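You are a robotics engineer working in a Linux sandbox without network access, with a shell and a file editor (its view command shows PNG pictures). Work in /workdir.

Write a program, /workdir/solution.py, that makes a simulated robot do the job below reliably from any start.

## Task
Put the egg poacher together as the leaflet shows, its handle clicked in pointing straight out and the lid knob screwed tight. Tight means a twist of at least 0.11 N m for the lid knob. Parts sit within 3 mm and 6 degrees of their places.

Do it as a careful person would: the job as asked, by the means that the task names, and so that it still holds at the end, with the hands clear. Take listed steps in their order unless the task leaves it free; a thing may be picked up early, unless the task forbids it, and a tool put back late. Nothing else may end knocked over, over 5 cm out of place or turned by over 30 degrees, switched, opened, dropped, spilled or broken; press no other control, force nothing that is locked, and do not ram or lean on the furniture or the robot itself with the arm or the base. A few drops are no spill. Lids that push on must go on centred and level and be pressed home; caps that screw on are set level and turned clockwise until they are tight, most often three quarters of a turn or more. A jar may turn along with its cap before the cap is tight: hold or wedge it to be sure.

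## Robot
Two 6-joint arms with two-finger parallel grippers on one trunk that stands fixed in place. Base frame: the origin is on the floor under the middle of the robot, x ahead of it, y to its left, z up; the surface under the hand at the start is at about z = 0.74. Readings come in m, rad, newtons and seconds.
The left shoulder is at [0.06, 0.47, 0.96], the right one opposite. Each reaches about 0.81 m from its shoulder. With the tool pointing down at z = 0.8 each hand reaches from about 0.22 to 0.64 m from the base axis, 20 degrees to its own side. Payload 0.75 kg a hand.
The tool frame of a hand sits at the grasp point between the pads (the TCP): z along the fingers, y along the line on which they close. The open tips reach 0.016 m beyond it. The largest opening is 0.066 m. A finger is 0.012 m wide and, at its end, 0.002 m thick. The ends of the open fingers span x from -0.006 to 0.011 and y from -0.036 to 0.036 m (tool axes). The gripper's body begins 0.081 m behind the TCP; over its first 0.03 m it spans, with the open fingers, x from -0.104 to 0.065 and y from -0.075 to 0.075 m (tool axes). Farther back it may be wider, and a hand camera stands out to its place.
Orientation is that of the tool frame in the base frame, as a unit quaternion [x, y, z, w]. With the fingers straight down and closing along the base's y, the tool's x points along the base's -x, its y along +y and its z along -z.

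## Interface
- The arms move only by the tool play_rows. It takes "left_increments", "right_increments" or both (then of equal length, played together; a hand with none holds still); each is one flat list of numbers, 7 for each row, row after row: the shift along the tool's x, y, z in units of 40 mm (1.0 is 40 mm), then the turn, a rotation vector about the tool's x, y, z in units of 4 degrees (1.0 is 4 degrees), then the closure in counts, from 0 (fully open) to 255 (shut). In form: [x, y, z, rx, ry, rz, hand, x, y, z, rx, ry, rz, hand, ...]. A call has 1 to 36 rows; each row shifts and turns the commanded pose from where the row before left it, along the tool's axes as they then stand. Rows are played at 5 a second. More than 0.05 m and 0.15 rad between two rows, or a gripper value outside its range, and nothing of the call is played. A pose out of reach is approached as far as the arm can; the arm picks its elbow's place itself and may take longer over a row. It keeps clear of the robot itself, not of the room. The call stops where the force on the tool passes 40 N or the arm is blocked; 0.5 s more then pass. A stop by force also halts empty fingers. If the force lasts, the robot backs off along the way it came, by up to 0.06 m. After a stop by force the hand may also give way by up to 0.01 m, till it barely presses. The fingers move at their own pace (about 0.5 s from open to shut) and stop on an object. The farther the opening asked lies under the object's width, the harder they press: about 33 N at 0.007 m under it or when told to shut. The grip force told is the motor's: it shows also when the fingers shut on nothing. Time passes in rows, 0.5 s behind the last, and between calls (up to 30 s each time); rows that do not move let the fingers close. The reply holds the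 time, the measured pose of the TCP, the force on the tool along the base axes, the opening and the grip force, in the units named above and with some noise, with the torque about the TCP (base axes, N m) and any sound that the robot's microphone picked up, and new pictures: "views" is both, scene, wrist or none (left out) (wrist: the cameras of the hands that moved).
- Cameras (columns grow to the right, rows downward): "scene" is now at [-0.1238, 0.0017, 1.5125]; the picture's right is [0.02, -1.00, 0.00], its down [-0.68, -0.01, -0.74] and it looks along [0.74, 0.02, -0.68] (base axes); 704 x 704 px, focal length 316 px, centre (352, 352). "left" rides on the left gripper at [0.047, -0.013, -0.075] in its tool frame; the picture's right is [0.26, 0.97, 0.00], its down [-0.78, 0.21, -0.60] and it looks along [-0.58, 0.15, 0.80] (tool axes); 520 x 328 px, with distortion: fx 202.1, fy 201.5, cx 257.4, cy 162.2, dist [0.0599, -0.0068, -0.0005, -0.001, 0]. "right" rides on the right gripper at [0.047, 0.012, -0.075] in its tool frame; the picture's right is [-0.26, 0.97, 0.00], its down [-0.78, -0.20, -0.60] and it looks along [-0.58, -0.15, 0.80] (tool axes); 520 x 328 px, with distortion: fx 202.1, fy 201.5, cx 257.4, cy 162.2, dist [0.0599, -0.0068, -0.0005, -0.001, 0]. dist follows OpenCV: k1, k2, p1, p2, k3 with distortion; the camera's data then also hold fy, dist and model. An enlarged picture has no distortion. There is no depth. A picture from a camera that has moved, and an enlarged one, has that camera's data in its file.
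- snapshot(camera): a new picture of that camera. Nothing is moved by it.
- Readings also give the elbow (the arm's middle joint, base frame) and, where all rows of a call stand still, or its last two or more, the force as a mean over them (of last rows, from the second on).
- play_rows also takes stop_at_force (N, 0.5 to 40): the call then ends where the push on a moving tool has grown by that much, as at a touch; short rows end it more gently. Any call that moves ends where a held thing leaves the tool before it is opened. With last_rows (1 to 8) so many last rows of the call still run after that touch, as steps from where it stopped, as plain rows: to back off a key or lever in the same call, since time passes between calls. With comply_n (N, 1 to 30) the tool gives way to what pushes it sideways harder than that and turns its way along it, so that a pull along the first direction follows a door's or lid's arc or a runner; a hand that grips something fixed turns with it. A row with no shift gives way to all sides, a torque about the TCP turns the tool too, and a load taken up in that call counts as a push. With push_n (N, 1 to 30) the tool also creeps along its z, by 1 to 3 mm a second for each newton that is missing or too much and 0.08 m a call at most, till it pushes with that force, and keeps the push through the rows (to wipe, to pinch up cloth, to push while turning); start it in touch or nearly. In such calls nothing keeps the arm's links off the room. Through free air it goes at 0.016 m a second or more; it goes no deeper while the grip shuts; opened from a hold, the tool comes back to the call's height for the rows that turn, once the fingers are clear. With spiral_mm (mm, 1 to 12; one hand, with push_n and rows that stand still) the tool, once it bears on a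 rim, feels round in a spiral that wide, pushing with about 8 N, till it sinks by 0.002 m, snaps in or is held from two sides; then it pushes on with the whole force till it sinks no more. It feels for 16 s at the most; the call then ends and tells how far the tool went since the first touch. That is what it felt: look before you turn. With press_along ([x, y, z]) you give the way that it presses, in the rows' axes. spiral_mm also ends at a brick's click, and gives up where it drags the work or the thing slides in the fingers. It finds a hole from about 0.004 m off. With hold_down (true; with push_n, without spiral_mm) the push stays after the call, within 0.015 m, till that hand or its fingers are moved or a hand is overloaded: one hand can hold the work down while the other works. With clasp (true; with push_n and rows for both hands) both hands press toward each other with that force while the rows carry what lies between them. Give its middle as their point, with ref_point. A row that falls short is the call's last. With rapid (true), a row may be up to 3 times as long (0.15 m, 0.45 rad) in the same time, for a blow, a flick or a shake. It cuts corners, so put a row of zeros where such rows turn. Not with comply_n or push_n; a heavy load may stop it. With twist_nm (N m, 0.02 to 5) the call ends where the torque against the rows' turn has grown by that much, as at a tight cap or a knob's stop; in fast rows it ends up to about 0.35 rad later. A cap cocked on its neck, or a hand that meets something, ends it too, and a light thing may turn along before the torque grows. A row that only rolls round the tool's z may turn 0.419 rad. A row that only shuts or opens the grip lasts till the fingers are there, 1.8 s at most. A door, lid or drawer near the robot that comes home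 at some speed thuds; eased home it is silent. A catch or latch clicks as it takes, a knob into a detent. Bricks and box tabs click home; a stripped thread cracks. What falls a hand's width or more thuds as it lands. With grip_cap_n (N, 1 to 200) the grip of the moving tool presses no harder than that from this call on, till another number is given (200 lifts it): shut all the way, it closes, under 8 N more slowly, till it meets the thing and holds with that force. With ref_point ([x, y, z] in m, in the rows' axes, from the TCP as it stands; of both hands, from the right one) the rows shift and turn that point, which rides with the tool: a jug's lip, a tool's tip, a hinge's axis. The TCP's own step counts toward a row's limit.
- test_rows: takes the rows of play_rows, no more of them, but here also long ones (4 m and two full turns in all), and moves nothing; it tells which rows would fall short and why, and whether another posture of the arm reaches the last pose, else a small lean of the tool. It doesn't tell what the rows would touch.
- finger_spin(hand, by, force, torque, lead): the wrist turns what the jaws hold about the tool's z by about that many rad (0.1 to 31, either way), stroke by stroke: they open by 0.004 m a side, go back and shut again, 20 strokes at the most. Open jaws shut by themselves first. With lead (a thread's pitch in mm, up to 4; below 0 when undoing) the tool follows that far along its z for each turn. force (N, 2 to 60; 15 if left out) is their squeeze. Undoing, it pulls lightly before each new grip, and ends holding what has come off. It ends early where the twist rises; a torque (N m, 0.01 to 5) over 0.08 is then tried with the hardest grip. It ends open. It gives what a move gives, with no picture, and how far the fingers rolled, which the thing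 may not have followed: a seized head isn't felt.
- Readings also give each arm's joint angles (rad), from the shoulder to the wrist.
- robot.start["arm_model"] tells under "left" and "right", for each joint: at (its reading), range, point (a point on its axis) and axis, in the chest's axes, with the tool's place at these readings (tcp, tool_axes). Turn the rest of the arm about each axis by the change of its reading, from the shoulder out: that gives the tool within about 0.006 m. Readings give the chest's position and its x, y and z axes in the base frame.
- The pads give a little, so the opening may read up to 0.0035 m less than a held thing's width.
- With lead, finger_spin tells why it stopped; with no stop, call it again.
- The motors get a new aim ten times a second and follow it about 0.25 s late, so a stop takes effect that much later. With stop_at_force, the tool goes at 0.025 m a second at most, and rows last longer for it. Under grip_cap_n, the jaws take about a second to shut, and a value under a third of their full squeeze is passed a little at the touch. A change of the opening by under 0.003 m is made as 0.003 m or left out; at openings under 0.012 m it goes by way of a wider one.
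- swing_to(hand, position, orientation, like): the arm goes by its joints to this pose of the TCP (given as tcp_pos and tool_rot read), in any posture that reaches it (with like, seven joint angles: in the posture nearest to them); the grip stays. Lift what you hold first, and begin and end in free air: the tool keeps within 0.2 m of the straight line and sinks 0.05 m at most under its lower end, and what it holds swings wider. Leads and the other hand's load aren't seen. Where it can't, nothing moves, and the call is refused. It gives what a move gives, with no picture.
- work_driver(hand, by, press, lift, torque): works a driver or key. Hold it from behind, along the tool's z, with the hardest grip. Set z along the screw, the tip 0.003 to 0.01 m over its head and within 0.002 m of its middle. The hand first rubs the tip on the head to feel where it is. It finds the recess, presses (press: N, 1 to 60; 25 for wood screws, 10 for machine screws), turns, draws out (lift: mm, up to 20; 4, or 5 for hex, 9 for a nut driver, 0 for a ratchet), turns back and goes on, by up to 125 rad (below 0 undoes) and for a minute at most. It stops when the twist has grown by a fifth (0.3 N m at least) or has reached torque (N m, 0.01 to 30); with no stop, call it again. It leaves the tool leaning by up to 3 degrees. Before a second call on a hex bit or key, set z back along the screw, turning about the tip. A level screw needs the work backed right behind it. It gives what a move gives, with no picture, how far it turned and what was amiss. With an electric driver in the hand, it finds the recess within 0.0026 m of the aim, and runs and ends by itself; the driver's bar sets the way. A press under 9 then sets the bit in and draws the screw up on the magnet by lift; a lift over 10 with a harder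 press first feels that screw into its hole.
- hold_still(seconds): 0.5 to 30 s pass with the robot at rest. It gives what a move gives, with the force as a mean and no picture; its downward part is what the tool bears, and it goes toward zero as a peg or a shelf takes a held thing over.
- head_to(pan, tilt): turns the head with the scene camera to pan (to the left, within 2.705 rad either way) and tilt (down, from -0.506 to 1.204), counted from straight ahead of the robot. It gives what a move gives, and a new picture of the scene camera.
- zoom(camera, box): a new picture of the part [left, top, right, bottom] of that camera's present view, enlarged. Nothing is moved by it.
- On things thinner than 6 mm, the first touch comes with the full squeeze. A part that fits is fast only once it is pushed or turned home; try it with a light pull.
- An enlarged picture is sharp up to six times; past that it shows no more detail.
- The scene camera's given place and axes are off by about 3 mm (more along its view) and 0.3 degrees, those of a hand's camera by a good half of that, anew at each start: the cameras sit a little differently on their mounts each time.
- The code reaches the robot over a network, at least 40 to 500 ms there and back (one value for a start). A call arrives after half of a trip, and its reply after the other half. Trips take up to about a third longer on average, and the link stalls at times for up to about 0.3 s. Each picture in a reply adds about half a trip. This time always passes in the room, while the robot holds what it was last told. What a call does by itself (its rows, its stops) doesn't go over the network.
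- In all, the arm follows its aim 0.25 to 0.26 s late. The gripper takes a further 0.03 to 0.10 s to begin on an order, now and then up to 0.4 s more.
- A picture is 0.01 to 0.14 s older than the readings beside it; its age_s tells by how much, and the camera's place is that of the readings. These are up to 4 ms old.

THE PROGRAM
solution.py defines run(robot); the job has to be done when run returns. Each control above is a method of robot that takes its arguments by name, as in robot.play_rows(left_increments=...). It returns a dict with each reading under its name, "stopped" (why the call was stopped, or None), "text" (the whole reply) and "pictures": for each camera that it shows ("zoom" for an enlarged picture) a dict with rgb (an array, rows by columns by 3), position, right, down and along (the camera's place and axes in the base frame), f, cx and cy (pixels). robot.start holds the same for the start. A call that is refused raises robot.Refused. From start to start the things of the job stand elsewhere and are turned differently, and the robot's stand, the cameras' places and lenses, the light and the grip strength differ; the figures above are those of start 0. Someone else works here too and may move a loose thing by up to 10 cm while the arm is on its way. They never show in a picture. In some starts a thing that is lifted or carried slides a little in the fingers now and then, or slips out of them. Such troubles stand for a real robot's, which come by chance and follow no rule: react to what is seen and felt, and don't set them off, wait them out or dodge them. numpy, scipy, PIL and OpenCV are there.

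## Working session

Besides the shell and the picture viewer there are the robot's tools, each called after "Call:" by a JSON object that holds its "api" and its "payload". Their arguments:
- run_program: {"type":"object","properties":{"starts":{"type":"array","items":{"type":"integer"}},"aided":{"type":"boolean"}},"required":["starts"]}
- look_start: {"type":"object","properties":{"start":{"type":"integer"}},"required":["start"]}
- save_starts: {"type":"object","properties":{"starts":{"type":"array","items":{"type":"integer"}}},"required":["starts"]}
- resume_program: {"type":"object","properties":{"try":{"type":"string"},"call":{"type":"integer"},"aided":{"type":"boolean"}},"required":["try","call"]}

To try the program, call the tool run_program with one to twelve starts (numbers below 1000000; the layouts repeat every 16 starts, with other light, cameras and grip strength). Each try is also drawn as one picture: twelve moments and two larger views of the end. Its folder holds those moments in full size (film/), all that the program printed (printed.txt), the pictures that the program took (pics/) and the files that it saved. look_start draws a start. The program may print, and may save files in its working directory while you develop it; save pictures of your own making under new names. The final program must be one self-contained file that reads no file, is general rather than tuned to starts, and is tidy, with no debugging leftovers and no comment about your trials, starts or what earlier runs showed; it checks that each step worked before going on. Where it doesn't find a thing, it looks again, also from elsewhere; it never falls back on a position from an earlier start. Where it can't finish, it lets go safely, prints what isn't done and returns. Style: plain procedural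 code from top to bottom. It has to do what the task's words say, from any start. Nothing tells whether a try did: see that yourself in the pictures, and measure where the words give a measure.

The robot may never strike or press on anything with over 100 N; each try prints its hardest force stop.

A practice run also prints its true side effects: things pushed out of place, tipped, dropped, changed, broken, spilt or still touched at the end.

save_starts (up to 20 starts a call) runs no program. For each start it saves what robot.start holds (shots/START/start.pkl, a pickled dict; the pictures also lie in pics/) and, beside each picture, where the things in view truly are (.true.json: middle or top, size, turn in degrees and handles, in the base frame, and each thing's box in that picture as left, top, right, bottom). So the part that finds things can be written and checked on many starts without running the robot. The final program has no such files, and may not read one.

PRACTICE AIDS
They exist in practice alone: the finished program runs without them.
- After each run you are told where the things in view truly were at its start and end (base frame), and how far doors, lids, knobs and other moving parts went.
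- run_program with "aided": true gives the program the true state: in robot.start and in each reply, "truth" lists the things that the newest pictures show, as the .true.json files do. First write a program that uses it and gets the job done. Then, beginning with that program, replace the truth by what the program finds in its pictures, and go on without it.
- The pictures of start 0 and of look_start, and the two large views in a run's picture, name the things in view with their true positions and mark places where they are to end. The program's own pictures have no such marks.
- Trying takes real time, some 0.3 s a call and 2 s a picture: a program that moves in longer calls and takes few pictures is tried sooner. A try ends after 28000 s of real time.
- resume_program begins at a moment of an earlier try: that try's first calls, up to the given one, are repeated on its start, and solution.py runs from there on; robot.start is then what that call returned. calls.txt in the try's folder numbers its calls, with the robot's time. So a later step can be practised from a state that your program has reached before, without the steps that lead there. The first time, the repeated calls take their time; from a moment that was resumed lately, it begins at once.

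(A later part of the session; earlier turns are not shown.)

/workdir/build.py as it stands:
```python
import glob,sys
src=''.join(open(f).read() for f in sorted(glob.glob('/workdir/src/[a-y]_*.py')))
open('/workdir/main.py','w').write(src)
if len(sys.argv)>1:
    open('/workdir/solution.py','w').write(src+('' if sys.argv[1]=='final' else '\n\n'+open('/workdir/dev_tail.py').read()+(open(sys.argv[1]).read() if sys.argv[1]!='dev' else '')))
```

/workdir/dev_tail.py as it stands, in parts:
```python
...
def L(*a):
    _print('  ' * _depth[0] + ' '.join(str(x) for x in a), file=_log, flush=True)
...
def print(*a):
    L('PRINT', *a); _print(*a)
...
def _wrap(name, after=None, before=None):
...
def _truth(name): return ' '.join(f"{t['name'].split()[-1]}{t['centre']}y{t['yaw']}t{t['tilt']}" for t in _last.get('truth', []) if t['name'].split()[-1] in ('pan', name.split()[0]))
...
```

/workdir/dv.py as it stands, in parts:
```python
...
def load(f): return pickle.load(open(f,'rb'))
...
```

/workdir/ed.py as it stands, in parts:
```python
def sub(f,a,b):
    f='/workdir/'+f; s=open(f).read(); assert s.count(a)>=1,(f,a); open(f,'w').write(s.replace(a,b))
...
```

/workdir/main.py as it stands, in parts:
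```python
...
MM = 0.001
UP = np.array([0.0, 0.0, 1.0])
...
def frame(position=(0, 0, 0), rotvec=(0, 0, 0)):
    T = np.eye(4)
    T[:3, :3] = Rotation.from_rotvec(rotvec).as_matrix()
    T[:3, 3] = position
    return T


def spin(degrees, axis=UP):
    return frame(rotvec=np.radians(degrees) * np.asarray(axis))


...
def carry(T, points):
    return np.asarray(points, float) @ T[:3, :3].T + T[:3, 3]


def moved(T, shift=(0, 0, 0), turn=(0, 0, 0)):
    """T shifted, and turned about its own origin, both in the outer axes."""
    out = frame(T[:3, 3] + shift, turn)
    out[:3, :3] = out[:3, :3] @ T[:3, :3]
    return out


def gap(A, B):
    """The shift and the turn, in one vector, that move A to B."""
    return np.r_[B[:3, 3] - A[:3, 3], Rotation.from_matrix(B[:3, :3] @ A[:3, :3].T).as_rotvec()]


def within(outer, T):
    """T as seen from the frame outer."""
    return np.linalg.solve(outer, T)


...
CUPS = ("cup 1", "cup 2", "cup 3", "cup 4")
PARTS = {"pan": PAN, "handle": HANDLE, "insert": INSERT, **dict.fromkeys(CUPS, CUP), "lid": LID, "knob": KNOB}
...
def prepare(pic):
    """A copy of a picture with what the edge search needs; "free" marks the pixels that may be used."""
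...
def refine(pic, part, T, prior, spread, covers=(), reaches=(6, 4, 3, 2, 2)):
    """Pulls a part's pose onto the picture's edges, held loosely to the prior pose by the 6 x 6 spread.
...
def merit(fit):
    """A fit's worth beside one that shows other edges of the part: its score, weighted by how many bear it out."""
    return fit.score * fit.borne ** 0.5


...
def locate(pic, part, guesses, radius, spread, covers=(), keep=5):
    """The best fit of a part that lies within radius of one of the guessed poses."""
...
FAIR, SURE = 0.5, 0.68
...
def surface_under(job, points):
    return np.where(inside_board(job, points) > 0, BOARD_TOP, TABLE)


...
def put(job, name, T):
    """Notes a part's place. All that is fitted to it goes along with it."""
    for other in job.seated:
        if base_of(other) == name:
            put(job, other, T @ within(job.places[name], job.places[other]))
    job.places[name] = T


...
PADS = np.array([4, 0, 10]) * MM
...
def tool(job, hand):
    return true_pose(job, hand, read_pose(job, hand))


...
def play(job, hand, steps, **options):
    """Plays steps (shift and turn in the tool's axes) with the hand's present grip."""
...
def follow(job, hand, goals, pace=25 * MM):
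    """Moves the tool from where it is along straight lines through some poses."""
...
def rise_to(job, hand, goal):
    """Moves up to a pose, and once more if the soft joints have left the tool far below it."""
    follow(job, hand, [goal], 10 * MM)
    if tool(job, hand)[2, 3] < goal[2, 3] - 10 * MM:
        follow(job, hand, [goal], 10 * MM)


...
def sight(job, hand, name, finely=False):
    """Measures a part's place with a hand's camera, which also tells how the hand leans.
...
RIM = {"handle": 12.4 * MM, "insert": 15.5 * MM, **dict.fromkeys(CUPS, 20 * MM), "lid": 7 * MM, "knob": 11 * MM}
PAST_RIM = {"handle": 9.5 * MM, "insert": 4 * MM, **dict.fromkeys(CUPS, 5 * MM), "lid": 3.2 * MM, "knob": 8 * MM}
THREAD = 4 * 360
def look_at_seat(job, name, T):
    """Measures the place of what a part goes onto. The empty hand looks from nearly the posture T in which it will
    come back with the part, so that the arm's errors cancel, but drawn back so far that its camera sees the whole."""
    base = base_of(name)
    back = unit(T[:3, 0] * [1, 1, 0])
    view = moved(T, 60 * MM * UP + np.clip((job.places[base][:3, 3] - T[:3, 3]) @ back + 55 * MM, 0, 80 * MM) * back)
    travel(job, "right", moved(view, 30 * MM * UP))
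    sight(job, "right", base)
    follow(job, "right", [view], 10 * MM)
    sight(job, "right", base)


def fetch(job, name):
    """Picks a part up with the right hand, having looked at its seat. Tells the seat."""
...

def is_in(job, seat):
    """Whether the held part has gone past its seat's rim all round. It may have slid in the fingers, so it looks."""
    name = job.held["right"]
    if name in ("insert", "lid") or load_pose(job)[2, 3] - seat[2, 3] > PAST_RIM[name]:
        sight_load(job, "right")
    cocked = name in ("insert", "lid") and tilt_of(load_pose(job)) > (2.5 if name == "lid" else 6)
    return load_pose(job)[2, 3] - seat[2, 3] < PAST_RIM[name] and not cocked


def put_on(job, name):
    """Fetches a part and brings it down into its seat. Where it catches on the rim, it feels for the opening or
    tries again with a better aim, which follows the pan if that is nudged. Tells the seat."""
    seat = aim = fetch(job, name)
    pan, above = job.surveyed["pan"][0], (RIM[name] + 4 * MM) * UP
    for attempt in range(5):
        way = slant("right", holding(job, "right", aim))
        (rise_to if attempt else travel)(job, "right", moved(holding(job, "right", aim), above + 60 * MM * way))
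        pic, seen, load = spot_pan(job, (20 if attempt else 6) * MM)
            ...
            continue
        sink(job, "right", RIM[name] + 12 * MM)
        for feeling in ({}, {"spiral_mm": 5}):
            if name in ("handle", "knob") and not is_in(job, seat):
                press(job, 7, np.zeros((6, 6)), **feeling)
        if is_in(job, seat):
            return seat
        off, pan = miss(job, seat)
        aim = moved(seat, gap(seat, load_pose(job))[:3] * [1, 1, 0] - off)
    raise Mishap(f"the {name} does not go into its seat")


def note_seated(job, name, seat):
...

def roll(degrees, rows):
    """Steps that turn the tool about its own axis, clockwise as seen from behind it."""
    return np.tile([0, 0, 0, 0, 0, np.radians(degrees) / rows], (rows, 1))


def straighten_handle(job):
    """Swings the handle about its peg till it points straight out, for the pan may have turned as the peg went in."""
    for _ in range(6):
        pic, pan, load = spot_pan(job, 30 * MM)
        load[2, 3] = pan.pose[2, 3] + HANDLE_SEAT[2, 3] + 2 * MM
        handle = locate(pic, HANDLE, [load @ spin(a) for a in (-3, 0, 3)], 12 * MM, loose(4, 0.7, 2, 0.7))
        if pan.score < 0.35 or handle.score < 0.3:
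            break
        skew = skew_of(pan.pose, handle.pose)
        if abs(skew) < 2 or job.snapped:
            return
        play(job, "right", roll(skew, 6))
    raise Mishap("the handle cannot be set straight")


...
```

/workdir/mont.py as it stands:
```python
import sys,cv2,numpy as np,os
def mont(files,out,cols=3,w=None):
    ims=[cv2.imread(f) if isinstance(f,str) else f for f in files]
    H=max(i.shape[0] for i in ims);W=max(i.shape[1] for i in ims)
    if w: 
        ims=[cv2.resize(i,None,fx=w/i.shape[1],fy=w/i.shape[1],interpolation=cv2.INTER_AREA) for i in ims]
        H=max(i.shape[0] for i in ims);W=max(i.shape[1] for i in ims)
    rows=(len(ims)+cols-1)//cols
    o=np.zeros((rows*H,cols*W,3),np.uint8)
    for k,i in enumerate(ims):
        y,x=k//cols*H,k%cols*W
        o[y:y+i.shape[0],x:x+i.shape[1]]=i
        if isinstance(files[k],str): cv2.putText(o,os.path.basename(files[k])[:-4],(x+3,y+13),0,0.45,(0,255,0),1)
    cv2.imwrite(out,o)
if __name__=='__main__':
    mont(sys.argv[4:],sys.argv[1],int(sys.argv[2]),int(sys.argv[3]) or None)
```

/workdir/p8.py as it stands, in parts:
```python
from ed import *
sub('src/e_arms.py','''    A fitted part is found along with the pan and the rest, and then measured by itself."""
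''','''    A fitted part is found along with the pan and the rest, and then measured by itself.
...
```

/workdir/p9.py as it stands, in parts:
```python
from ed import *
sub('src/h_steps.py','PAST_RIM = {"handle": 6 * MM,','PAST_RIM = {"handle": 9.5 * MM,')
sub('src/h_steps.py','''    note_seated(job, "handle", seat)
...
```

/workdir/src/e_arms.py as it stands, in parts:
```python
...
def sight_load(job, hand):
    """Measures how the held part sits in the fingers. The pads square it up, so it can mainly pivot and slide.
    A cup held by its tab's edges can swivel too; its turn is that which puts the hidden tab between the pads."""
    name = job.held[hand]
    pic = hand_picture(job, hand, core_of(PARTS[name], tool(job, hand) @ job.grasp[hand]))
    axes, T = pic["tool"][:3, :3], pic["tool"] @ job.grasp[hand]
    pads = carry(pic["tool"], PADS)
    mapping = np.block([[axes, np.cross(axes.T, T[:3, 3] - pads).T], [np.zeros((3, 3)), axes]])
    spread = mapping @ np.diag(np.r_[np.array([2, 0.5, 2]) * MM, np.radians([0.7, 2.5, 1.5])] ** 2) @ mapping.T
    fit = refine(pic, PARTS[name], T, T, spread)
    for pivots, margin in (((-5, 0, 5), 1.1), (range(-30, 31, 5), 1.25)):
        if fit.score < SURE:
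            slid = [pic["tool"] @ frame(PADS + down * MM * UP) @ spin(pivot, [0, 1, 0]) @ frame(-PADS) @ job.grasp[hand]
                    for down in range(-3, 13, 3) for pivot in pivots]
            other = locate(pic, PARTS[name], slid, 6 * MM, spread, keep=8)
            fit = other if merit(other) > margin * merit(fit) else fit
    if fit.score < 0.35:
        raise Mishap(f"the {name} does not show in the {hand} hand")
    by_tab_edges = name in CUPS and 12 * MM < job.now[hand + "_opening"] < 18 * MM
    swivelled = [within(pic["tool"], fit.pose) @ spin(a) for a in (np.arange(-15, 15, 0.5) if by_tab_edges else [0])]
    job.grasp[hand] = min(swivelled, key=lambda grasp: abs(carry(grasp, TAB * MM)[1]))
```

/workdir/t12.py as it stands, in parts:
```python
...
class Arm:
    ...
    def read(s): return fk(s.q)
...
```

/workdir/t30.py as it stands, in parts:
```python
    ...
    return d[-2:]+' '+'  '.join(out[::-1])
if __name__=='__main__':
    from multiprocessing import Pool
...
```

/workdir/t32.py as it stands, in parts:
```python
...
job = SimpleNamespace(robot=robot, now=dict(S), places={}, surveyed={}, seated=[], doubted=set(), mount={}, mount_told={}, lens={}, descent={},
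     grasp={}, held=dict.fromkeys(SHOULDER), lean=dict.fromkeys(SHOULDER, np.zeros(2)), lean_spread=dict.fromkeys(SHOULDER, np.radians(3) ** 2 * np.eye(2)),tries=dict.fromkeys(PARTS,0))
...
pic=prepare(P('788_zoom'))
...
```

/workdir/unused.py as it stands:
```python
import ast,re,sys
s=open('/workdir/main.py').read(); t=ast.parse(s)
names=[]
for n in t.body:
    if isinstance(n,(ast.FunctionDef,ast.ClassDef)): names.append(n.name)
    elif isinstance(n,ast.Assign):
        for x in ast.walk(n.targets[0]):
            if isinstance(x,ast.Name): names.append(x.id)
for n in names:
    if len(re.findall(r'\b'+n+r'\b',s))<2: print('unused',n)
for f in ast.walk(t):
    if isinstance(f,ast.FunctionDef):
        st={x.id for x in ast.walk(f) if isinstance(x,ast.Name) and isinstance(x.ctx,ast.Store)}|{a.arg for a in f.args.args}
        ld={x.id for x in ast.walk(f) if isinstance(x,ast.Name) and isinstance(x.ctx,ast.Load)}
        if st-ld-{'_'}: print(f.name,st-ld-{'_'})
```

View /workdir/m.png

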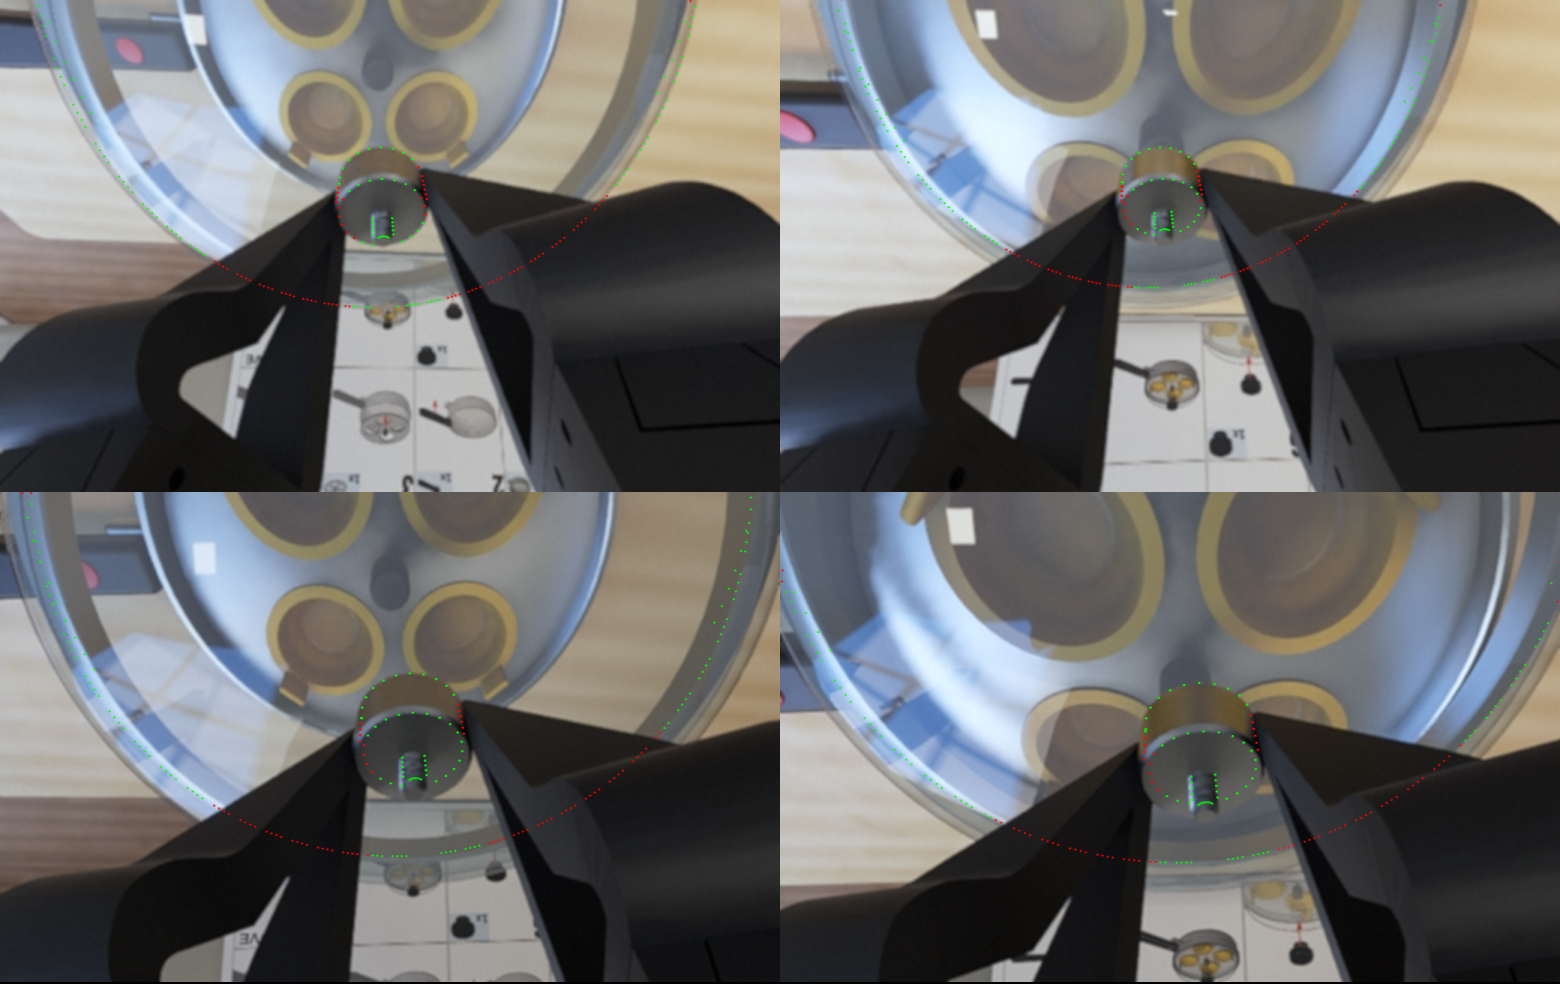

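```bash
cd /workdir; nproc; cat > t33.py <<'E'
from dv import *
import main, glob, sys
from multiprocessing import Pool
def one(f):
    d=load(f); job=SimpleNamespace(**d['job']); pic=prepare(d['pic']); pic['free']=d['pic']['free']
    hand='right' if job.held['right'] else 'left'; name=job.held[hand]; part=PARTS[name]
    axes, T = pic["tool"][:3, :3], pic["tool"] @ job.grasp[hand]
    pads = carry(pic["tool"], PADS)
    mapping = np.block([[axes, np.cross(axes.T, T[:3, 3] - pads).T], [np.zeros((3, 3)), axes]])
    spread = mapping @ np.diag(np.r_[np.array([2, 0.5, 2]) * MM, np.radians([0.7, 2.5, 1.5])] ** 2) @ mapping.T
    fit = refine(pic, part, T, T, spread); out=[fit]
    if fit.score<SURE:
      for downs,pivots in ((range(-3,13,3),(-5,0,5)),(range(-3,13,3),range(-30,31,5)),(range(-12,13,3),(-5,0,5))):
        slid = [pic["tool"] @ frame(PADS + down * MM * UP) @ spin(pivot, [0, 1, 0]) @ frame(-PADS) @ job.grasp[hand] for down in downs for pivot in pivots]
        out.append(locate(pic, part, slid, 6 * MM, spread, keep=8))
    def ch(f):
        g=gap(frame(-PADS)@job.grasp[hand],frame(-PADS)@within(pic['tool'],f.pose)); return (round(g[2]*1000,1),round(np.degrees(g[4]),1))
    return f,name,round(T[2,3],3),[(round(o.score,2),round(merit(o)/max(merit(fit),1e-3),2),ch(o)) for o in out]
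if __name__=='__main__':
    cv2.setNumThreads(1)
    fs=sorted(glob.glob('runs/02[5-7]*/d/*_load_lid.pkl')+glob.glob('runs/02[5-7]*/d/*_load_insert.pkl')+glob.glob('runs/034*/d/*_load_insert.pkl'))
    with Pool(4) as p: R=p.map(one,fs)
    pickle.dump(R,open('loads.pkl','wb'))
    print(len(R),sum(len(r[3])>1 for r in R))
    for f,name,z,o in R:
        if len(o)>1 and max(x[1] for x in o)>1.08: print(f[5:-4].replace('_start','_').replace('/d',''),z,str([(float(a),float(b),tuple(map(float,c))) for a,b,c in o]).replace(' ',''))
E
time python3 t33.py
```

```text
2
408 39
025_12/152_load_lid 0.806 [(0.67,1.0,(1.6,-2.2)),(0.76,1.18,(1.9,-4.0)),(0.76,1.18,(1.9,-4.0)),(0.76,1.18,(1.9,-4.0))]
025_2/054_load_insert 0.883 [(0.18,1.0,(1.0,0.5)),(0.56,5.63,(4.3,0.0)),(0.56,5.63,(4.3,0.0)),(0.56,5.63,(4.3,0.0))]
025_2/055_load_insert 0.876 [(0.56,1.0,(-0.1,0.5)),(0.71,1.46,(0.4,0.9)),(0.71,1.46,(0.4,0.9)),(0.71,1.46,(0.4,0.9))]
025_7/056_load_insert 0.818 [(0.29,1.0,(0.2,2.1)),(0.9,5.5,(5.0,-0.8)),(0.9,5.5,(5.0,-0.8)),(0.9,5.5,(5.0,-0.8))]
025_7/118_load_lid 0.877 [(0.44,1.0,(1.1,-0.5)),(0.78,2.41,(4.5,-0.1)),(0.78,2.41,(4.5,-0.1)),(0.78,2.41,(4.5,-0.1))]
025_9/052_load_insert 0.873 [(0.49,1.0,(1.3,-1.3)),(0.82,2.16,(0.8,-3.7)),(0.82,2.16,(0.8,-3.7)),(0.82,2.16,(0.8,-3.7))]
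025_9/055_load_insert 0.873 [(0.46,1.0,(0.9,-1.3)),(0.82,2.45,(0.5,-4.1)),(0.82,2.45,(0.5,-4.1)),(0.82,2.45,(0.5,-4.1))]
025_9/056_load_insert 0.804 [(0.48,1.0,(0.1,-1.1)),(0.84,2.34,(0.7,-5.3)),(0.84,2.34,(0.7,-5.3)),(0.84,2.34,(0.7,-5.3))]
025_9/058_load_insert 0.873 [(0.47,1.0,(0.9,-1.4)),(0.81,2.28,(0.6,-6.2)),(0.81,2.28,(0.6,-6.2)),(0.81,2.28,(0.6,-6.2))]
026_18/036_load_lid 0.811 [(0.68,1.0,(-0.2,-0.7)),(0.79,1.28,(0.5,-2.0)),(0.79,1.28,(0.5,-2.0)),(0.79,1.28,(0.5,-2.0))]
026_20/101_load_lid 0.875 [(0.34,1.0,(0.2,-0.7)),(0.89,4.35,(4.7,0.3)),(0.89,4.35,(4.7,0.3)),(0.89,4.35,(4.7,0.3))]
026_21/047_load_insert 0.804 [(0.48,1.0,(0.2,-1.5)),(0.63,1.56,(2.1,-3.0)),(0.63,1.56,(2.1,-3.0)),(0.63,1.56,(2.1,-3.0))]
026_21/050_load_insert 0.873 [(0.44,1.0,(-0.1,-2.4)),(0.82,2.52,(-1.2,-7.8)),(0.82,2.52,(-1.2,-7.8)),(0.82,2.52,(-1.2,-7.8))]
026_27/046_load_insert 0.818 [(0.27,1.0,(0.1,0.5)),(0.81,5.32,(6.6,-2.5)),(0.81,5.32,(6.6,-2.5)),(0.81,5.32,(6.6,-2.5))]
027_28/051_load_insert 0.808 [(0.59,1.0,(0.3,2.3)),(0.75,1.47,(-0.4,1.5)),(0.75,1.47,(-0.4,1.5)),(0.75,1.47,(-0.4,1.5))]
027_28/054_load_insert 0.797 [(0.42,1.0,(-0.5,-0.4)),(0.54,1.49,(1.2,-5.8)),(0.54,1.49,(1.2,-5.8)),(0.54,1.49,(1.2,-5.8))]
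027_28/057_load_insert 0.869 [(0.51,1.0,(-0.3,-2.0)),(0.77,1.88,(-0.3,-3.9)),(0.77,1.88,(-0.3,-3.9)),(0.77,1.88,(-0.3,-3.9))]
027_30/031_load_insert 0.825 [(0.32,1.0,(2.7,0.3)),(0.83,4.22,(5.9,0.1)),(0.83,4.22,(5.9,0.1)),(0.83,4.22,(5.9,0.1))]
027_37/047_load_insert 0.877 [(0.43,1.0,(0.8,0.1)),(0.84,2.83,(3.5,-0.0)),(0.84,2.83,(3.5,-0.0)),(0.84,2.83,(3.5,-0.0))]
027_37/104_load_lid 0.81 [(0.32,1.0,(-0.0,-0.1)),(0.85,4.62,(7.6,-1.2)),(0.85,4.62,(7.6,-1.2)),(0.85,4.62,(7.6,-1.2))]
027_40/134_load_lid 0.884 [(0.47,1.0,(0.9,-1.3)),(0.8,2.22,(5.3,-0.4)),(0.8,2.22,(5.3,-0.4)),(0.8,2.22,(5.3,-0.4))]
027_41/053_load_insert 0.814 [(0.34,1.0,(-0.3,1.2)),(0.59,2.36,(4.3,-1.1)),(0.59,2.36,(4.3,-1.1)),(0.59,2.36,(4.3,-1.1))]
027_41/056_load_insert 0.875 [(0.39,1.0,(1.4,-1.9)),(0.66,2.09,(1.8,-5.6)),(0.66,2.09,(1.8,-5.6)),(0.66,2.09,(1.8,-5.6))]
027_41/127_load_lid 0.81 [(0.47,1.0,(1.5,0.1)),(0.73,1.93,(6.0,-0.6)),(0.73,1.93,(6.0,-0.6)),(0.73,1.93,(6.0,-0.6))]
034_55/064_load_insert 0.799 [(0.35,1.0,(-0.5,-0.1)),(0.87,3.94,(-0.7,5.8)),(0.87,3.94,(-0.7,5.8)),(0.87,3.94,(-0.7,5.8))]
034_57/058_load_insert 0.879 [(0.33,1.0,(0.7,1.2)),(0.63,2.74,(3.8,0.3)),(0.63,2.74,(3.8,0.3)),(0.63,2.74,(3.8,0.3))]
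034_57/060_load_insert 0.875 [(0.33,1.0,(-0.6,-0.7)),(0.44,1.56,(5.6,-3.4)),(0.44,1.56,(5.6,-3.4)),(0.44,1.56,(5.6,-3.4))]
034_57/074_load_insert 0.805 [(0.56,1.0,(0.3,-3.2)),(0.78,1.66,(-0.2,-6.1)),(0.78,1.66,(-0.2,-6.1)),(0.78,1.66,(-0.2,-6.1))]
034_58/085_load_insert 0.809 [(0.49,1.0,(-1.1,-0.2)),(0.68,1.6,(-0.3,-1.9)),(0.68,1.6,(-0.3,-1.9)),(0.68,1.6,(-0.3,-1.9))]
034_60/062_load_insert 0.8 [(0.45,1.0,(0.3,-1.4)),(0.86,2.62,(0.9,-6.7)),(0.86,2.64,(0.9,-6.8)),(0.86,2.62,(0.9,-6.7))]
034_60/076_load_insert 0.858 [(0.62,1.0,(-0.0,-5.0)),(0.85,1.63,(-0.2,-7.4)),(0.86,1.64,(-0.2,-7.5)),(0.85,1.63,(-0.2,-7.4))]
real	0m34.748s
user	1m4.396s
sys	0m1.472s
```

```bash
cd /workdir && cat > p10.py <<'E'
from ed import *
sub('src/e_arms.py','''for down in range(-3, 13, 3) for pivot in pivots]
            other = locate(pic, PARTS[name], slid, 6 * MM, spread, keep=8)
            fit = other if merit(other) > margin * merit(fit) else fit
''','''for down in range(-12, 13, 3) for pivot in pivots]
            other = locate(pic, PARTS[name], slid, 6 * MM, spread, keep=8)
            slide = abs(gap(T, other.pose)[:3] @ axes[:, 2])
            fit = other if merit(other) > (margin + slide / (14 * MM)) * merit(fit) else fit
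''')
sub('src/e_arms.py','''    A cup held by its tab's edges can swivel too;''','''    The farther a fit has it slid, the better that fit must be, for other parts' edges show through the lid.
    A cup held by its tab's edges can swivel too;''')
E
cat ed.py; cp -r src src_v2; python3 p10.py && python3 build.py && sed -i 's/^_refine=main.refine.*/_merit=main.merit\nmain.merit=lambda f:(print("   merit",round(_merit(f),2),round(f.score,2)),_merit(f))[1]/' t32.py && python3 t32.py
```

```text
def sub(f,a,b):
    f='/workdir/'+f; s=open(f).read(); assert s.count(a)>=1,(f,a); open(f,'w').write(s.replace(a,b))
def between(f,a,b,new):
    f='/workdir/'+f; s=open(f).read(); i=s.index(a); j=s.index(b,i+1) if b else len(s); open(f,'w').write(s[:i]+new+s[j:])
0.5572583601344289 0.5335485857874165 p [ 499.3 -135.5  752. ] yaw -85.2 tilt 0.0 axis [0. 0.]
790_right p [ 482.  -136.9  747. ] yaw -87.0 tilt 0.0 axis [0. 0.] [-0.68   2.564]
792_right p [ 482.9 -136.8  747.2] yaw -87.2 tilt 0.0 axis [0. 0.] [-0.778  2.5  ]
p [ 482.9 -136.8  798.2] yaw -87.2 tilt 0.0 axis [0. 0.]
0.7191965918575531
810_right p [ 644.  -457.4  865.7] yaw -2.2 tilt 8.4 axis [-5.6 -6.3] | grasp p [11.5 -0.  57.5] yaw 0.1 tilt 8.8 axis [8.7 0.3] | off [ 155.4 -313.8    9.6] 7.6 0.76
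813_right p [ 489.9 -133.1  942.3] yaw 18.5 tilt 8.7 axis [-8.4 -2.3] | grasp p [11.5  0.1 58.1] yaw 0.1 tilt 9.1 axis [9.1 0.4] | off [ 4.8  2.5 85. ] 0.4 0.73
   merit 7.3 0.68
   merit 6.23 0.64
   merit 7.3 0.68
   merit 6.23 0.64
830_right p [ 488.9 -135.   860.2] yaw 17.9 tilt 7.6 axis [-7.  -3.1] | grasp p [11.4 -0.2 57.5] yaw -0.1 tilt 8.8 axis [8.8 0.1] | off [2.3 1.3 3.5] 1.5 0.64
miss [-1.403  2.926  0.   ] p [ 498.4 -137.2  752. ] yaw -84.8 tilt 0.0 axis [-0. -0.]
seen 0.6534043117241185 p [ 499.3 -135.1  752. ] yaw -85.2 tilt 0.0 axis [0. 0.]
835_zoom p [ 480.1 -130.   941.3] yaw 17.9 tilt 12.1 axis [-11.2  -4.4] | grasp p [11.1 -0.1 57. ] yaw -0.0 tilt 8.1 axis [8.1 0.1] | off [-2.   7.7 85.1] 4.0 0.77
   merit 7.64 0.77
   merit 4.68 0.55
857_zoom p [ 470.8 -134.   870.6] yaw 17.5 tilt 14.8 axis [-13.5  -5.5] | grasp p [14.8 -0.9 56.4] yaw -0.7 tilt 12.8 axis [12.7 -0.5] | off [-12.1   3.1  14.1] 2.0 0.76
```

```bash
cd /workdir && cat > p11.py <<'E'
from ed import *
sub('src/h_steps.py','''so that its camera sees the whole."""''' if 0 else '''but drawn back so far that its camera sees the whole."""
''','''but drawn back so far that its camera sees the whole.
    A picture tells depth poorly, so the height of what the pan stands on counts as well."""
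''')
sub('src/h_steps.py','''    follow(job, "right", [view], 10 * MM)
    sight(job, "right", base)
''','''    follow(job, "right", [view], 10 * MM)
    sight(job, "right", base)
    pan = job.places["pan"]
    put(job, "pan", moved(pan, 0.4 * (surface_under(job, pan[:3, 3]) - pan[2, 3]) * UP))
''')
sub('src/h_steps.py','''**dict.fromkeys(CUPS, 5 * MM), "lid": 3.2 * MM''','''**dict.fromkeys(CUPS, 7 * MM), "lid": 3.5 * MM''')
s=open('src/h_steps.py').read()
i=s.index('def roll(degrees'); j=s.index('def straighten_handle')
r=s[i:j]; s=s[:i]+s[j:]
s=s.replace('def is_in(job',r+'def is_in(job')
s=s.replace('def put_on(job','''def free_knob(job):
    """Turns the held knob back and draws it straight up, so that it leaves the lid even if it has taken its thread."""
    play(job, "right", roll(-60, 10))
    rise_to(job, "right", moved(tool(job, "right"), 30 * MM * UP))


def put_on(job''')
s=s.replace('''* [1, 1, 0] - off)
''','''* [1, 1, 0] - off)
        if name == "knob":
            free_knob(job)
''')
open('src/h_steps.py','w').write(s)
E
python3 p11.py && cat > x10.py <<'E'

_is_in = is_in
def is_in(job, seat):
    r = _is_in(job, seat)
    if job.held['right'] == 'knob':
        _last['n'] = _last.get('n', 0) + 1
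        L('TRUTH', _truth('knob'), _truth('lid'))
        if _last['n'] <= 3: L('FORCED'); return False
    return r
_wrap('free_knob')
E
python3 build.py x10.py && awk 'length>120' main.py; python3 unused.py; grep -n "STATE\|> put_on knob" runs/027_start43/log.txt | tail -4; grep -n "STATE\|> put_on knob" runs/027_start42/log.txt | tail -4; ls runs/*/d/state_*.pkl | tail -400 | head -1; sed -n 1,50p src/f_plans.py | grep -n -i "roll"
```

```text
833:  STATE 529 real 815s
917:  STATE 576 real 897s
925:> put_on knob
1039:  STATE 666 real 1394s
1210:  STATE 770 real 1335s
1294:  STATE 817 real 1418s
1302:> put_on knob
1416:  STATE 906 real 1973s
runs/026_start22/d/state_45.pkl
43:    roll = np.abs(roll_of(hand, poses))
44:    cost += ((180 - tilt_of(poses)) / 20) ** 2 + (roll / 150) ** 2 + (np.maximum(roll - 150, 0) / 3) ** 2
```

Call:
{"api": "resume_program", "payload": {"try": "027_start43", "call": 817, "aided": true}}

```text
refused: call: 1 to 669 in that try
```

Call:
{"api": "resume_program", "payload": {"try": "027_start43", "call": 576, "aided": true}}

```text
start 43: the program ran to its end; ended at 1569 s after 487 calls; force stops 0; side effects: none; picture: runs/038_start43/film.png
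truly, at the start (base frame, m): poacher insert middle [0.629, 0.301, 0.766], turned 12.0 degrees; poaching cup middle [0.337, 0.099, 0.762], turned -47.0 degrees; poaching cup middle [0.372, 0.243, 0.767], turned -66.0 degrees; poaching cup middle [0.43, -0.087, 0.774], turned -148.0 degrees; poaching cup middle [0.336, -0.1, 0.762], turned -13.0 degrees; glass poacher lid middle [0.642, -0.448, 0.784], turned 135.0 degrees; lid knob middle [0.342, -0.254, 0.754], turned -112.0 degrees; pan handle middle [0.425, -0.338, 0.775], turned -90.0 degrees; poacher pan middle [0.59, -0.038, 0.781], turned -90.0 degrees; beech pastry board middle [0.55, -0.07, 0.756], turned -90.0 degrees
truly, at the end (base frame, m): poacher insert middle [0.492, -0.151, 0.808], turned 3.0 degrees; poaching cup middle [0.53, -0.186, 0.795], turned -40.0 degrees; poaching cup middle [0.527, -0.113, 0.795], turned 49.0 degrees; poaching cup middle [0.454, -0.116, 0.795], turned 140.0 degrees; poaching cup middle [0.457, -0.189, 0.795], turned -133.0 degrees; glass poacher lid middle [0.492, -0.149, 0.836], turned -177.0 degrees; lid knob middle [0.492, -0.149, 0.872], turned -134.0 degrees; pan handle middle [0.501, -0.334, 0.791], turned -86.0 degrees; pepper pot middle [0.305, -0.755, 0.773], turned -90.0 degrees; salt pot middle [0.305, -0.835, 0.773], turned -90.0 degrees
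Mishap: the knob does not go into its seat
Mishap: the lid does not go into its seat
The egg poacher is put together.
```

```bash
cd /workdir; grep -n "RESUME\|off seat\|FORCED\|TRUTH\|miss \|PRINT\|> put_on\|> free_knob\|_sits_\|_see_lid\|_see_pan\|spiral\|> shift\|> draw\|short\|STATE" runs/038_start43/log.txt | sed 's/  */ /g' | cut -c1-210 | head -120
```

```text
1:RESUME /workdir/runs/027_start43/d/state_576.pkl 0.20000000000006124
3: STATE 576 real 705s
10: d/001_sits_lid score 0.70 True [ 0.2 -1.6 -0. -0.2 -0.1 0.1]
11:> put_on knob
17: d/002_see_lid score 0.76 [ 492.9 -150.7 805.7] yaw 13.7 ax [0. 0.] moved [5.4 6.6 3. ] [ 0. 0. -1.4] lean [-0.7 -4.9]
22: d/003_see_lid score 0.77 [ 492. -150.1 805.6] yaw 13.8 ax [0. 0.] moved [-0.9 0.6 -0.1] [0. 0. 0.1] lean [-0.8 -4.9]
40: short [-1.2 -0.7 -0.9]
63: short [ 0. 0.8 -1.9]
69: off seat False [ 0.1 0.7 12.8 -0.5 0.4 -0.2]
70: TRUTH knob[0.494, -0.151, 0.883]y-105.0t1 pan[0.489, -0.164, 0.781]y-91.0t0 lid[0.488, -0.152, 0.836]y148.0t0 pan[0.489, -0.164, 0.781]y-91.0t0
71: FORCED
76: off seat False [ 0.4 0.9 12.9 -0.5 0.7 -0.2]
77: TRUTH knob[0.494, -0.15, 0.883]y-105.0t1 pan[0.489, -0.164, 0.781]y-91.0t0 lid[0.489, -0.152, 0.836]y148.0t0 pan[0.489, -0.164, 0.781]y-91.0t0
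78: FORCED
79: #619 t867 play r n6 d[0. 0. 0.] g255 -> [ 486.5 -147.9 891.3] yaw 27.3 ax [ 3.9 -2.4] F[2.3 1.4 3.1] M[-0.13 -0.06 -0.01] op 40.5 {'push_n': 7, 'press_along': [-0.04515722302760584, -0.0750142621213044, 0.9
81: off seat True [-5.6 2. 6.3 -0.6 0.2 -0.6]
82: TRUTH knob[0.488, -0.149, 0.876]y-105.0t0 pan[0.488, -0.164, 0.781]y-91.0t0 lid[0.488, -0.149, 0.836]y149.0t0 pan[0.488, -0.164, 0.781]y-91.0t0
83: FORCED
84: > miss [ 492. -150.1 859.6] yaw 43.8 ax [0. 0.]
87: miss [-2.2 3.7 0. ] knob[0.488, -0.149, 0.876]y-105.0t0 pan[0.488, -0.164, 0.781]y-91.0t0
88: > free_knob
110: short [0.5 0.4 2.1]
116: off seat False [-2. -1.3 16.5 -0.5 0.2 0.3]
117: TRUTH knob[0.492, -0.153, 0.887]y-105.0t2 pan[0.488, -0.164, 0.781]y-91.0t0 lid[0.486, -0.152, 0.84]y-154.0t3 pan[0.488, -0.164, 0.781]y-91.0t0
122: off seat False [-1.7 -1.1 16.6 -0.7 0.5 0.4]
123: TRUTH knob[0.492, -0.152, 0.887]y-105.0t2 pan[0.489, -0.164, 0.781]y-91.0t0 lid[0.486, -0.152, 0.84]y-154.0t3 pan[0.489, -0.164, 0.781]y-91.0t0
124: #643 t912 play r n6 d[0. 0. 0.] g255 -> [ 485.7 -148. 895.3] yaw 27.4 ax [ 4.6 -1.9] F[0.3 0.9 3.8] M[ 0.07 -0.1 0.02] op 40.5 {'push_n': 7, 'press_along': [-0.049458036605791164, -0.0741480359454697, 0.99
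128: off seat False [-6.8 1.5 10.7 -1.6 1.3 -0.1]
129: TRUTH knob[0.487, -0.15, 0.881]y-105.0t5 pan[0.488, -0.164, 0.781]y-91.0t0 lid[0.485, -0.151, 0.84]y-153.0t3 pan[0.488, -0.164, 0.781]y-91.0t0
130: > miss [ 492. -150.1 859.6] yaw 43.8 ax [0. 0.]
133: miss [-3.4 3. 0. ] knob[0.487, -0.15, 0.881]y-105.0t5 pan[0.488, -0.164, 0.781]y-91.0t0
134: > free_knob
156: short [1. 0.3 2. ]
162: off seat False [-2.2 -0.6 16.9 -0.4 0.3 -0.3]
163: TRUTH knob[0.492, -0.152, 0.887]y-105.0t2 pan[0.488, -0.164, 0.781]y-91.0t0 lid[0.485, -0.151, 0.84]y-153.0t3 pan[0.488, -0.164, 0.781]y-91.0t0
168: off seat False [-1.8 -0.2 16.9 -0.5 0.3 -0.3]
169: TRUTH knob[0.492, -0.152, 0.887]y-105.0t2 pan[0.488, -0.164, 0.781]y-91.0t0 lid[0.485, -0.151, 0.84]y-153.0t3 pan[0.488, -0.164, 0.781]y-91.0t0
170: #668 t957 play r n6 d[0. 0. 0.] g255 -> [ 485.2 -147.8 895.8] yaw 26.5 ax [ 3. -3.2] F[-6.7 -8.2 2. ] M[ 0.14 -0.14 -0.04] op 40.5 {'push_n': 7, 'press_along': [-0.01127298734164511, -0.08086742986891515, 
174: off seat False [-7.3 1.8 11.3 -1.8 2. -1.1]
175: TRUTH knob[0.487, -0.15, 0.881]y-106.0t5 pan[0.488, -0.164, 0.781]y-91.0t0 lid[0.485, -0.15, 0.84]y-153.0t3 pan[0.488, -0.164, 0.781]y-91.0t0
176: > miss [ 492. -150.1 859.6] yaw 43.8 ax [0. 0.]
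179: miss [-3.9 3.3 0. ] knob[0.487, -0.15, 0.881]y-106.0t5 pan[0.488, -0.164, 0.781]y-91.0t0
180: > free_knob
202: short [-0.3 0.7 2.2]
208: off seat False [-3.8 -0.7 17.3 -0.3 0.4 0. ]
209: TRUTH knob[0.49, -0.152, 0.887]y-105.0t3 pan[0.488, -0.164, 0.781]y-91.0t0 lid[0.484, -0.15, 0.84]y-154.0t4 pan[0.488, -0.164, 0.781]y-91.0t0
214: off seat False [-3.4 -0.5 17.2 -0.3 0.4 0.1]
215: TRUTH knob[0.49, -0.152, 0.887]y-105.0t3 pan[0.488, -0.164, 0.781]y-91.0t0 lid[0.484, -0.15, 0.84]y-154.0t4 pan[0.488, -0.164, 0.781]y-91.0t0
216: #693 t1002 play r n6 d[0. 0. 0.] g255 -> [ 485.1 -149.2 894. ] yaw 26.5 ax [ 0.4 -5.2] F[-0.1 0.3 3.7] M[-0.03 -0.08 -0.01] op 40.5 {'push_n': 7, 'press_along': [0.02717437541474692, -0.08595510172624847, 
220: off seat False [-6.6 1.1 10.2 -0.4 0.6 -1.2]
221: TRUTH knob[0.487, -0.15, 0.88]y-106.0t3 pan[0.488, -0.164, 0.781]y-91.0t0 lid[0.485, -0.15, 0.84]y-154.0t3 pan[0.488, -0.164, 0.781]y-91.0t0
222: > miss [ 492. -150.1 859.6] yaw 43.8 ax [0. 0.]
225: miss [-3.5 2.5 0. ] knob[0.487, -0.15, 0.88]y-106.0t3 pan[0.488, -0.164, 0.781]y-91.0t0
226: > free_knob
247: short [-0.6 -0.5 1.2]
253: off seat False [-3.7 -1.2 16.4 -0.8 0.9 -0.4]
254: TRUTH knob[0.49, -0.152, 0.886]y-105.0t3 pan[0.488, -0.164, 0.781]y-91.0t0 lid[0.487, -0.155, 0.84]y-95.0t5 pan[0.488, -0.164, 0.781]y-91.0t0
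259: off seat False [-3.8 -1. 15.9 -0.9 1.2 -0.5]
260: TRUTH knob[0.49, -0.152, 0.885]y-105.0t3 pan[0.488, -0.164, 0.781]y-91.0t0 lid[0.487, -0.154, 0.84]y-95.0t5 pan[0.488, -0.164, 0.781]y-91.0t0
261: #717 t1046 play r n6 d[0. 0. 0.] g255 -> [ 489.7 -147.6 893.2] yaw 27.5 ax [-0.8 -5.5] F[0. 0.6 2. ] M[ 0.11 0.23 -0.01] op 40.5 {'push_n': 7, 'press_along': [0.04331682425934065, -0.08396033823273605, 0.9
265: off seat False [-1.9 2.7 9.5 -1. 0.8 -0.8]
266: TRUTH knob[0.492, -0.149, 0.88]y-105.0t5 pan[0.494, -0.161, 0.781]y-88.0t0 lid[0.489, -0.151, 0.84]y-92.0t5 pan[0.494, -0.161, 0.781]y-88.0t0
267: > miss [ 492. -150.1 859.6] yaw 43.8 ax [0. 0.]
270: miss [-6.7 1.2 0. ] knob[0.492, -0.149, 0.879]y-105.0t5 pan[0.494, -0.161, 0.781]y-88.0t0
271: > free_knob
275:PRINT Mishap: the knob does not go into its seat
292: short [ 0.5 -0.1 1. ]
302: STATE 740 real 1379s
309: d/037_sits_lid score 0.61 False [ 2.3 -10. 0. -5.1 -0.1 -0.1]
312:> put_on lid
318: d/039_see_pan score 0.51 [ 495.5 -147.1 747.9] yaw -89.3 ax [0. 0.] moved [ 3.9 6. -3.9] [ 0. 0. -2.1] lean [ 0.1 -3.4]
323: d/040_see_pan score 0.59 [ 495.8 -148.5 746.4] yaw -89.3 ax [0. 0.] moved [ 0.3 -1.4 -1.4] [0. 0. 0.] lean [ 0.1 -3.4]
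327: d/041_see_lid score 0.75 [ 490.7 -154.7 810.8] yaw 17.6 ax [0.2 4.6] moved [-3.2 8.4 8. ] [ 0.6 0.3 -0.1] lean [-0.1 -3.9]
330: d/042_see_lid score 0.77 [ 490. -154.3 810.6] yaw 17.7 ax [0.2 4.7] moved [-0.7 0.4 -0.2] [-0.1 0.1 0.1] lean [-0.2 -3.9]
341: short [0.3 0.3 1. ]
365: short [-2.4 2.1 0.4]
385: short [0.1 0.3 1.1]
392: off seat False [ 1.8 1. 11.8 0.2 -0.3 -0.1]
393: > miss [ 495.8 -148.5 799.7] yaw 15.7 ax [0. 0.]
396: miss [ 6.3 -1.2 0. ] lid[0.5, -0.149, 0.841]y-39.0t2 pan[0.494, -0.161, 0.781]y-88.0t0
414: short [-0.4 -0.1 -0.7]
423: off seat False [-3.3 3.9 7.9 0.7 -0.4 0.3]
424: > miss [ 495.8 -148.5 799.7] yaw 15.7 ax [0. 0.]
427: miss [-3.8 2.3 0. ] lid[0.494, -0.147, 0.837]y-39.0t0 pan[0.494, -0.161, 0.781]y-88.0t0
443: short [-0.7 0.5 0.8]
449: off seat False [ 4. 4.6 10.8 2. -3.9 -0.4]
450: > miss [ 495.8 -148.5 799.7] yaw 15.7 ax [0. 0.]
453: miss [4.3 1.5 0. ] lid[0.499, -0.147, 0.84]y-40.0t4 pan[0.494, -0.161, 0.781]y-88.0t0
468: short [-2.5 -0.5 -0.9]
475: off seat False [-2.3 3. 9.2 0.1 -0.4 0.2]
476: > miss [ 495.8 -148.5 799.7] yaw 15.7 ax [0. 0.]
479: miss [-1. 0.9 0. ] lid[0.496, -0.147, 0.839]y-40.0t2 pan[0.495, -0.161, 0.781]y-88.0t0
480:PRINT Mishap: the lid does not go into its seat
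500: short [ 0.4 0.3 -0.4]
510: STATE 871 real 1585s
519: d/063_sits_cup1 score 0.90 True [-0.3 -0.8 -0. -0.1 0.1 1.8]
521: d/064_sits_cup4 score 0.92 True [ 0.5 -0.5 -0. -0.1 0. 1.3]
523: d/065_sits_cup3 score 0.89 True [-0.3 -0.3 -0. 0.1 0.1 -1.7]
525: d/066_sits_cup2 score 0.93 False [-0.3 -1. -0. -0.2 -0. 7.4]
528:> put_on cup 2
558: short [-1.2 0.3 -1.9]
581: short [-0.9 -0.9 -0.7]
595: off seat True [-2.5 -0.9 3.1 -0.2 1.1 1. ]
601: STATE 925 real 1670s
610: d/075_sits_cup1 score 0.90 True [-0.3 -0.9 -0. -0.1 0.1 1.8]
612: d/076_sits_cup4 score 0.91 True [ 0.5 -0.6 -0. -0.1 -0. 1.3]
614: d/077_sits_cup3 score 0.88 True [-0.4 -0.3 -0. 0.1 0. -1.8]
616: d/078_sits_cup2 score 0.93 True [ 0.5 -1.1 0. -0.2 -0.1 0.7]
617:> put_on lid
623: d/079_see_pan score 0.58 [ 492.3 -148.2 755.1] yaw -88.8 ax [0. 0.] moved [-0.7 4.2 3.3] [ 0. 0. -1.4] lean [ 1.3 -4.3]
628: d/080_see_pan score 0.59 [ 492.2 -147.5 755.6] yaw -89.0 ax [0. 0.] moved [-0.1 0.7 0.5] [ 0. 0. -0.2] lean [ 1.4 -4.1]
632: d/081_see_lid score 0.82 [ 641.1 -435.6 752.8] yaw 1.4 ax [0. 0.] moved [0.9 3.8 0.9] [ 0. 0. -0.2] lean [ 1.5 -4. ]
635: d/082_see_lid score 0.81 [ 641.4 -435.4 753.3] yaw 1.3 ax [0. 0.] moved [0.2 0.2 0.5] [ 0. 0. -0.2] lean [ 1.4 -3.9]
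645: short [-1.1 0. 0.1]
669: short [-0.8 -0.8 -4.1]
679: off seat True [-1. 1.1 1.6 0. 0.3 0.7]
685: STATE 972 real 1742s
692: d/087_sits_lid score 0.71 True [-0.2 -0.1 -0. -0.2 -0.1 0.1]
693:> put_on knob
699: d/088_see_lid score 0.74 [ 496.6 -145.8 805.2] yaw 16.4 ax [0. 0.] moved [4.3 6.7 2.4] [ 0. 0. -1.5] lean [-0.4 -4.7]
```

```bash
cd /workdir && python3 build.py final && cp solution.py final_v3.py && awk 'length>120' solution.py; python3 unused.py; diff final_v2.py final_v3.py; cat judge.py; head -3 e035.txt
```

```text
960a961
>     The farther a fit has it slid, the better that fit must be, for other parts' edges show through the lid.
972c973
<                     for down in range(-3, 13, 3) for pivot in pivots]
---
>                     for down in range(-12, 13, 3) for pivot in pivots]
974c975,976
<             fit = other if merit(other) > margin * merit(fit) else fit
---
>             slide = abs(gap(T, other.pose)[:3] @ axes[:, 2])
>             fit = other if merit(other) > (margin + slide / (14 * MM)) * merit(fit) else fit
1267c1269
< PAST_RIM = {"handle": 9.5 * MM, "insert": 4 * MM, **dict.fromkeys(CUPS, 5 * MM), "lid": 3.2 * MM, "knob": 8 * MM}
---
> PAST_RIM = {"handle": 9.5 * MM, "insert": 4 * MM, **dict.fromkeys(CUPS, 7 * MM), "lid": 3.5 * MM, "knob": 8 * MM}
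1273c1275,1276
<     come back with the part, so that the arm's errors cancel, but drawn back so far that its camera sees the whole."""
---
>     come back with the part, so that the arm's errors cancel, but drawn back so far that its camera sees the whole.
>     A picture tells depth poorly, so the height of what the pan stands on counts as well."""
1280a1284,1285
>     pan = job.places["pan"]
>     put(job, "pan", moved(pan, 0.4 * (surface_under(job, pan[:3, 3]) - pan[2, 3]) * UP))
1333a1339,1343
> def roll(degrees, rows):
>     """Steps that turn the tool about its own axis, clockwise as seen from behind it."""
>     return np.tile([0, 0, 0, 0, 0, np.radians(degrees) / rows], (rows, 1))
> 
> 
1342a1353,1358
> def free_knob(job):
>     """Turns the held knob back and draws it straight up, so that it leaves the lid even if it has taken its thread."""
>     play(job, "right", roll(-60, 10))
>     rise_to(job, "right", moved(tool(job, "right"), 30 * MM * UP))
> 
> 
1372a1389,1390
>         if name == "knob":
>             free_knob(job)
1379,1383d1396
< 
< 
< def roll(degrees, rows):
<     """Steps that turn the tool about its own axis, clockwise as seen from behind it."""
<     return np.tile([0, 0, 0, 0, 0, np.radians(degrees) / rows], (rows, 1))
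import numpy as np,sys
def wrap(d,p=360): return (d+p/2)%p-p/2
def judge(line):
    v=line.split(); s=v[0]; a=np.array(v[1:],float).reshape(-1,3); ins,cups,lid,h=a[0],a[1:5],a[5],a[6]
    c=(ins[:2]+lid[:2])/2; d=np.degrees(np.arctan2(*(h[:2]-c)[::-1]))
    skew=wrap(h[2]-d)*184/117; pan=h[2]-skew
    out=[]
    for x,y,t in cups:
        b=np.degrees(np.arctan2(y-c[1],x-c[0])); hole=pan+45+90*round(wrap(b-pan-45)/90)
        out.append((wrap(t-hole),np.hypot(x-c[0]-52*np.cos(np.radians(hole)),y-c[1]-52*np.sin(np.radians(hole)))))
    out=np.array(out)
    print(s,f"handle skew {skew:5.1f} insert {wrap(ins[2]-pan,90):5.1f} cup turns",np.round(out[:,0],1),"cup off mm",np.round(out[:,1],1),f"lid-insert {np.linalg.norm(lid[:2]-ins[:2]):.1f} knob-lid",)
for l in open(sys.argv[1]): judge(l)
68 521 -262 90 483 -298 -136 557 -299 -45 484 -225 134 558 -225 44 521 -263 104 518 -448 -90
69 506 -266 90 542 -303 -45 468 -302 -135 469 -229 135 543 -229 45 505 -266 115 510 -450 -89
70 473 -152 101 502 -109 59 430 -123 146 516 -181 -34 443 -195 -122 471 -153 -89 508 -333 -78
```

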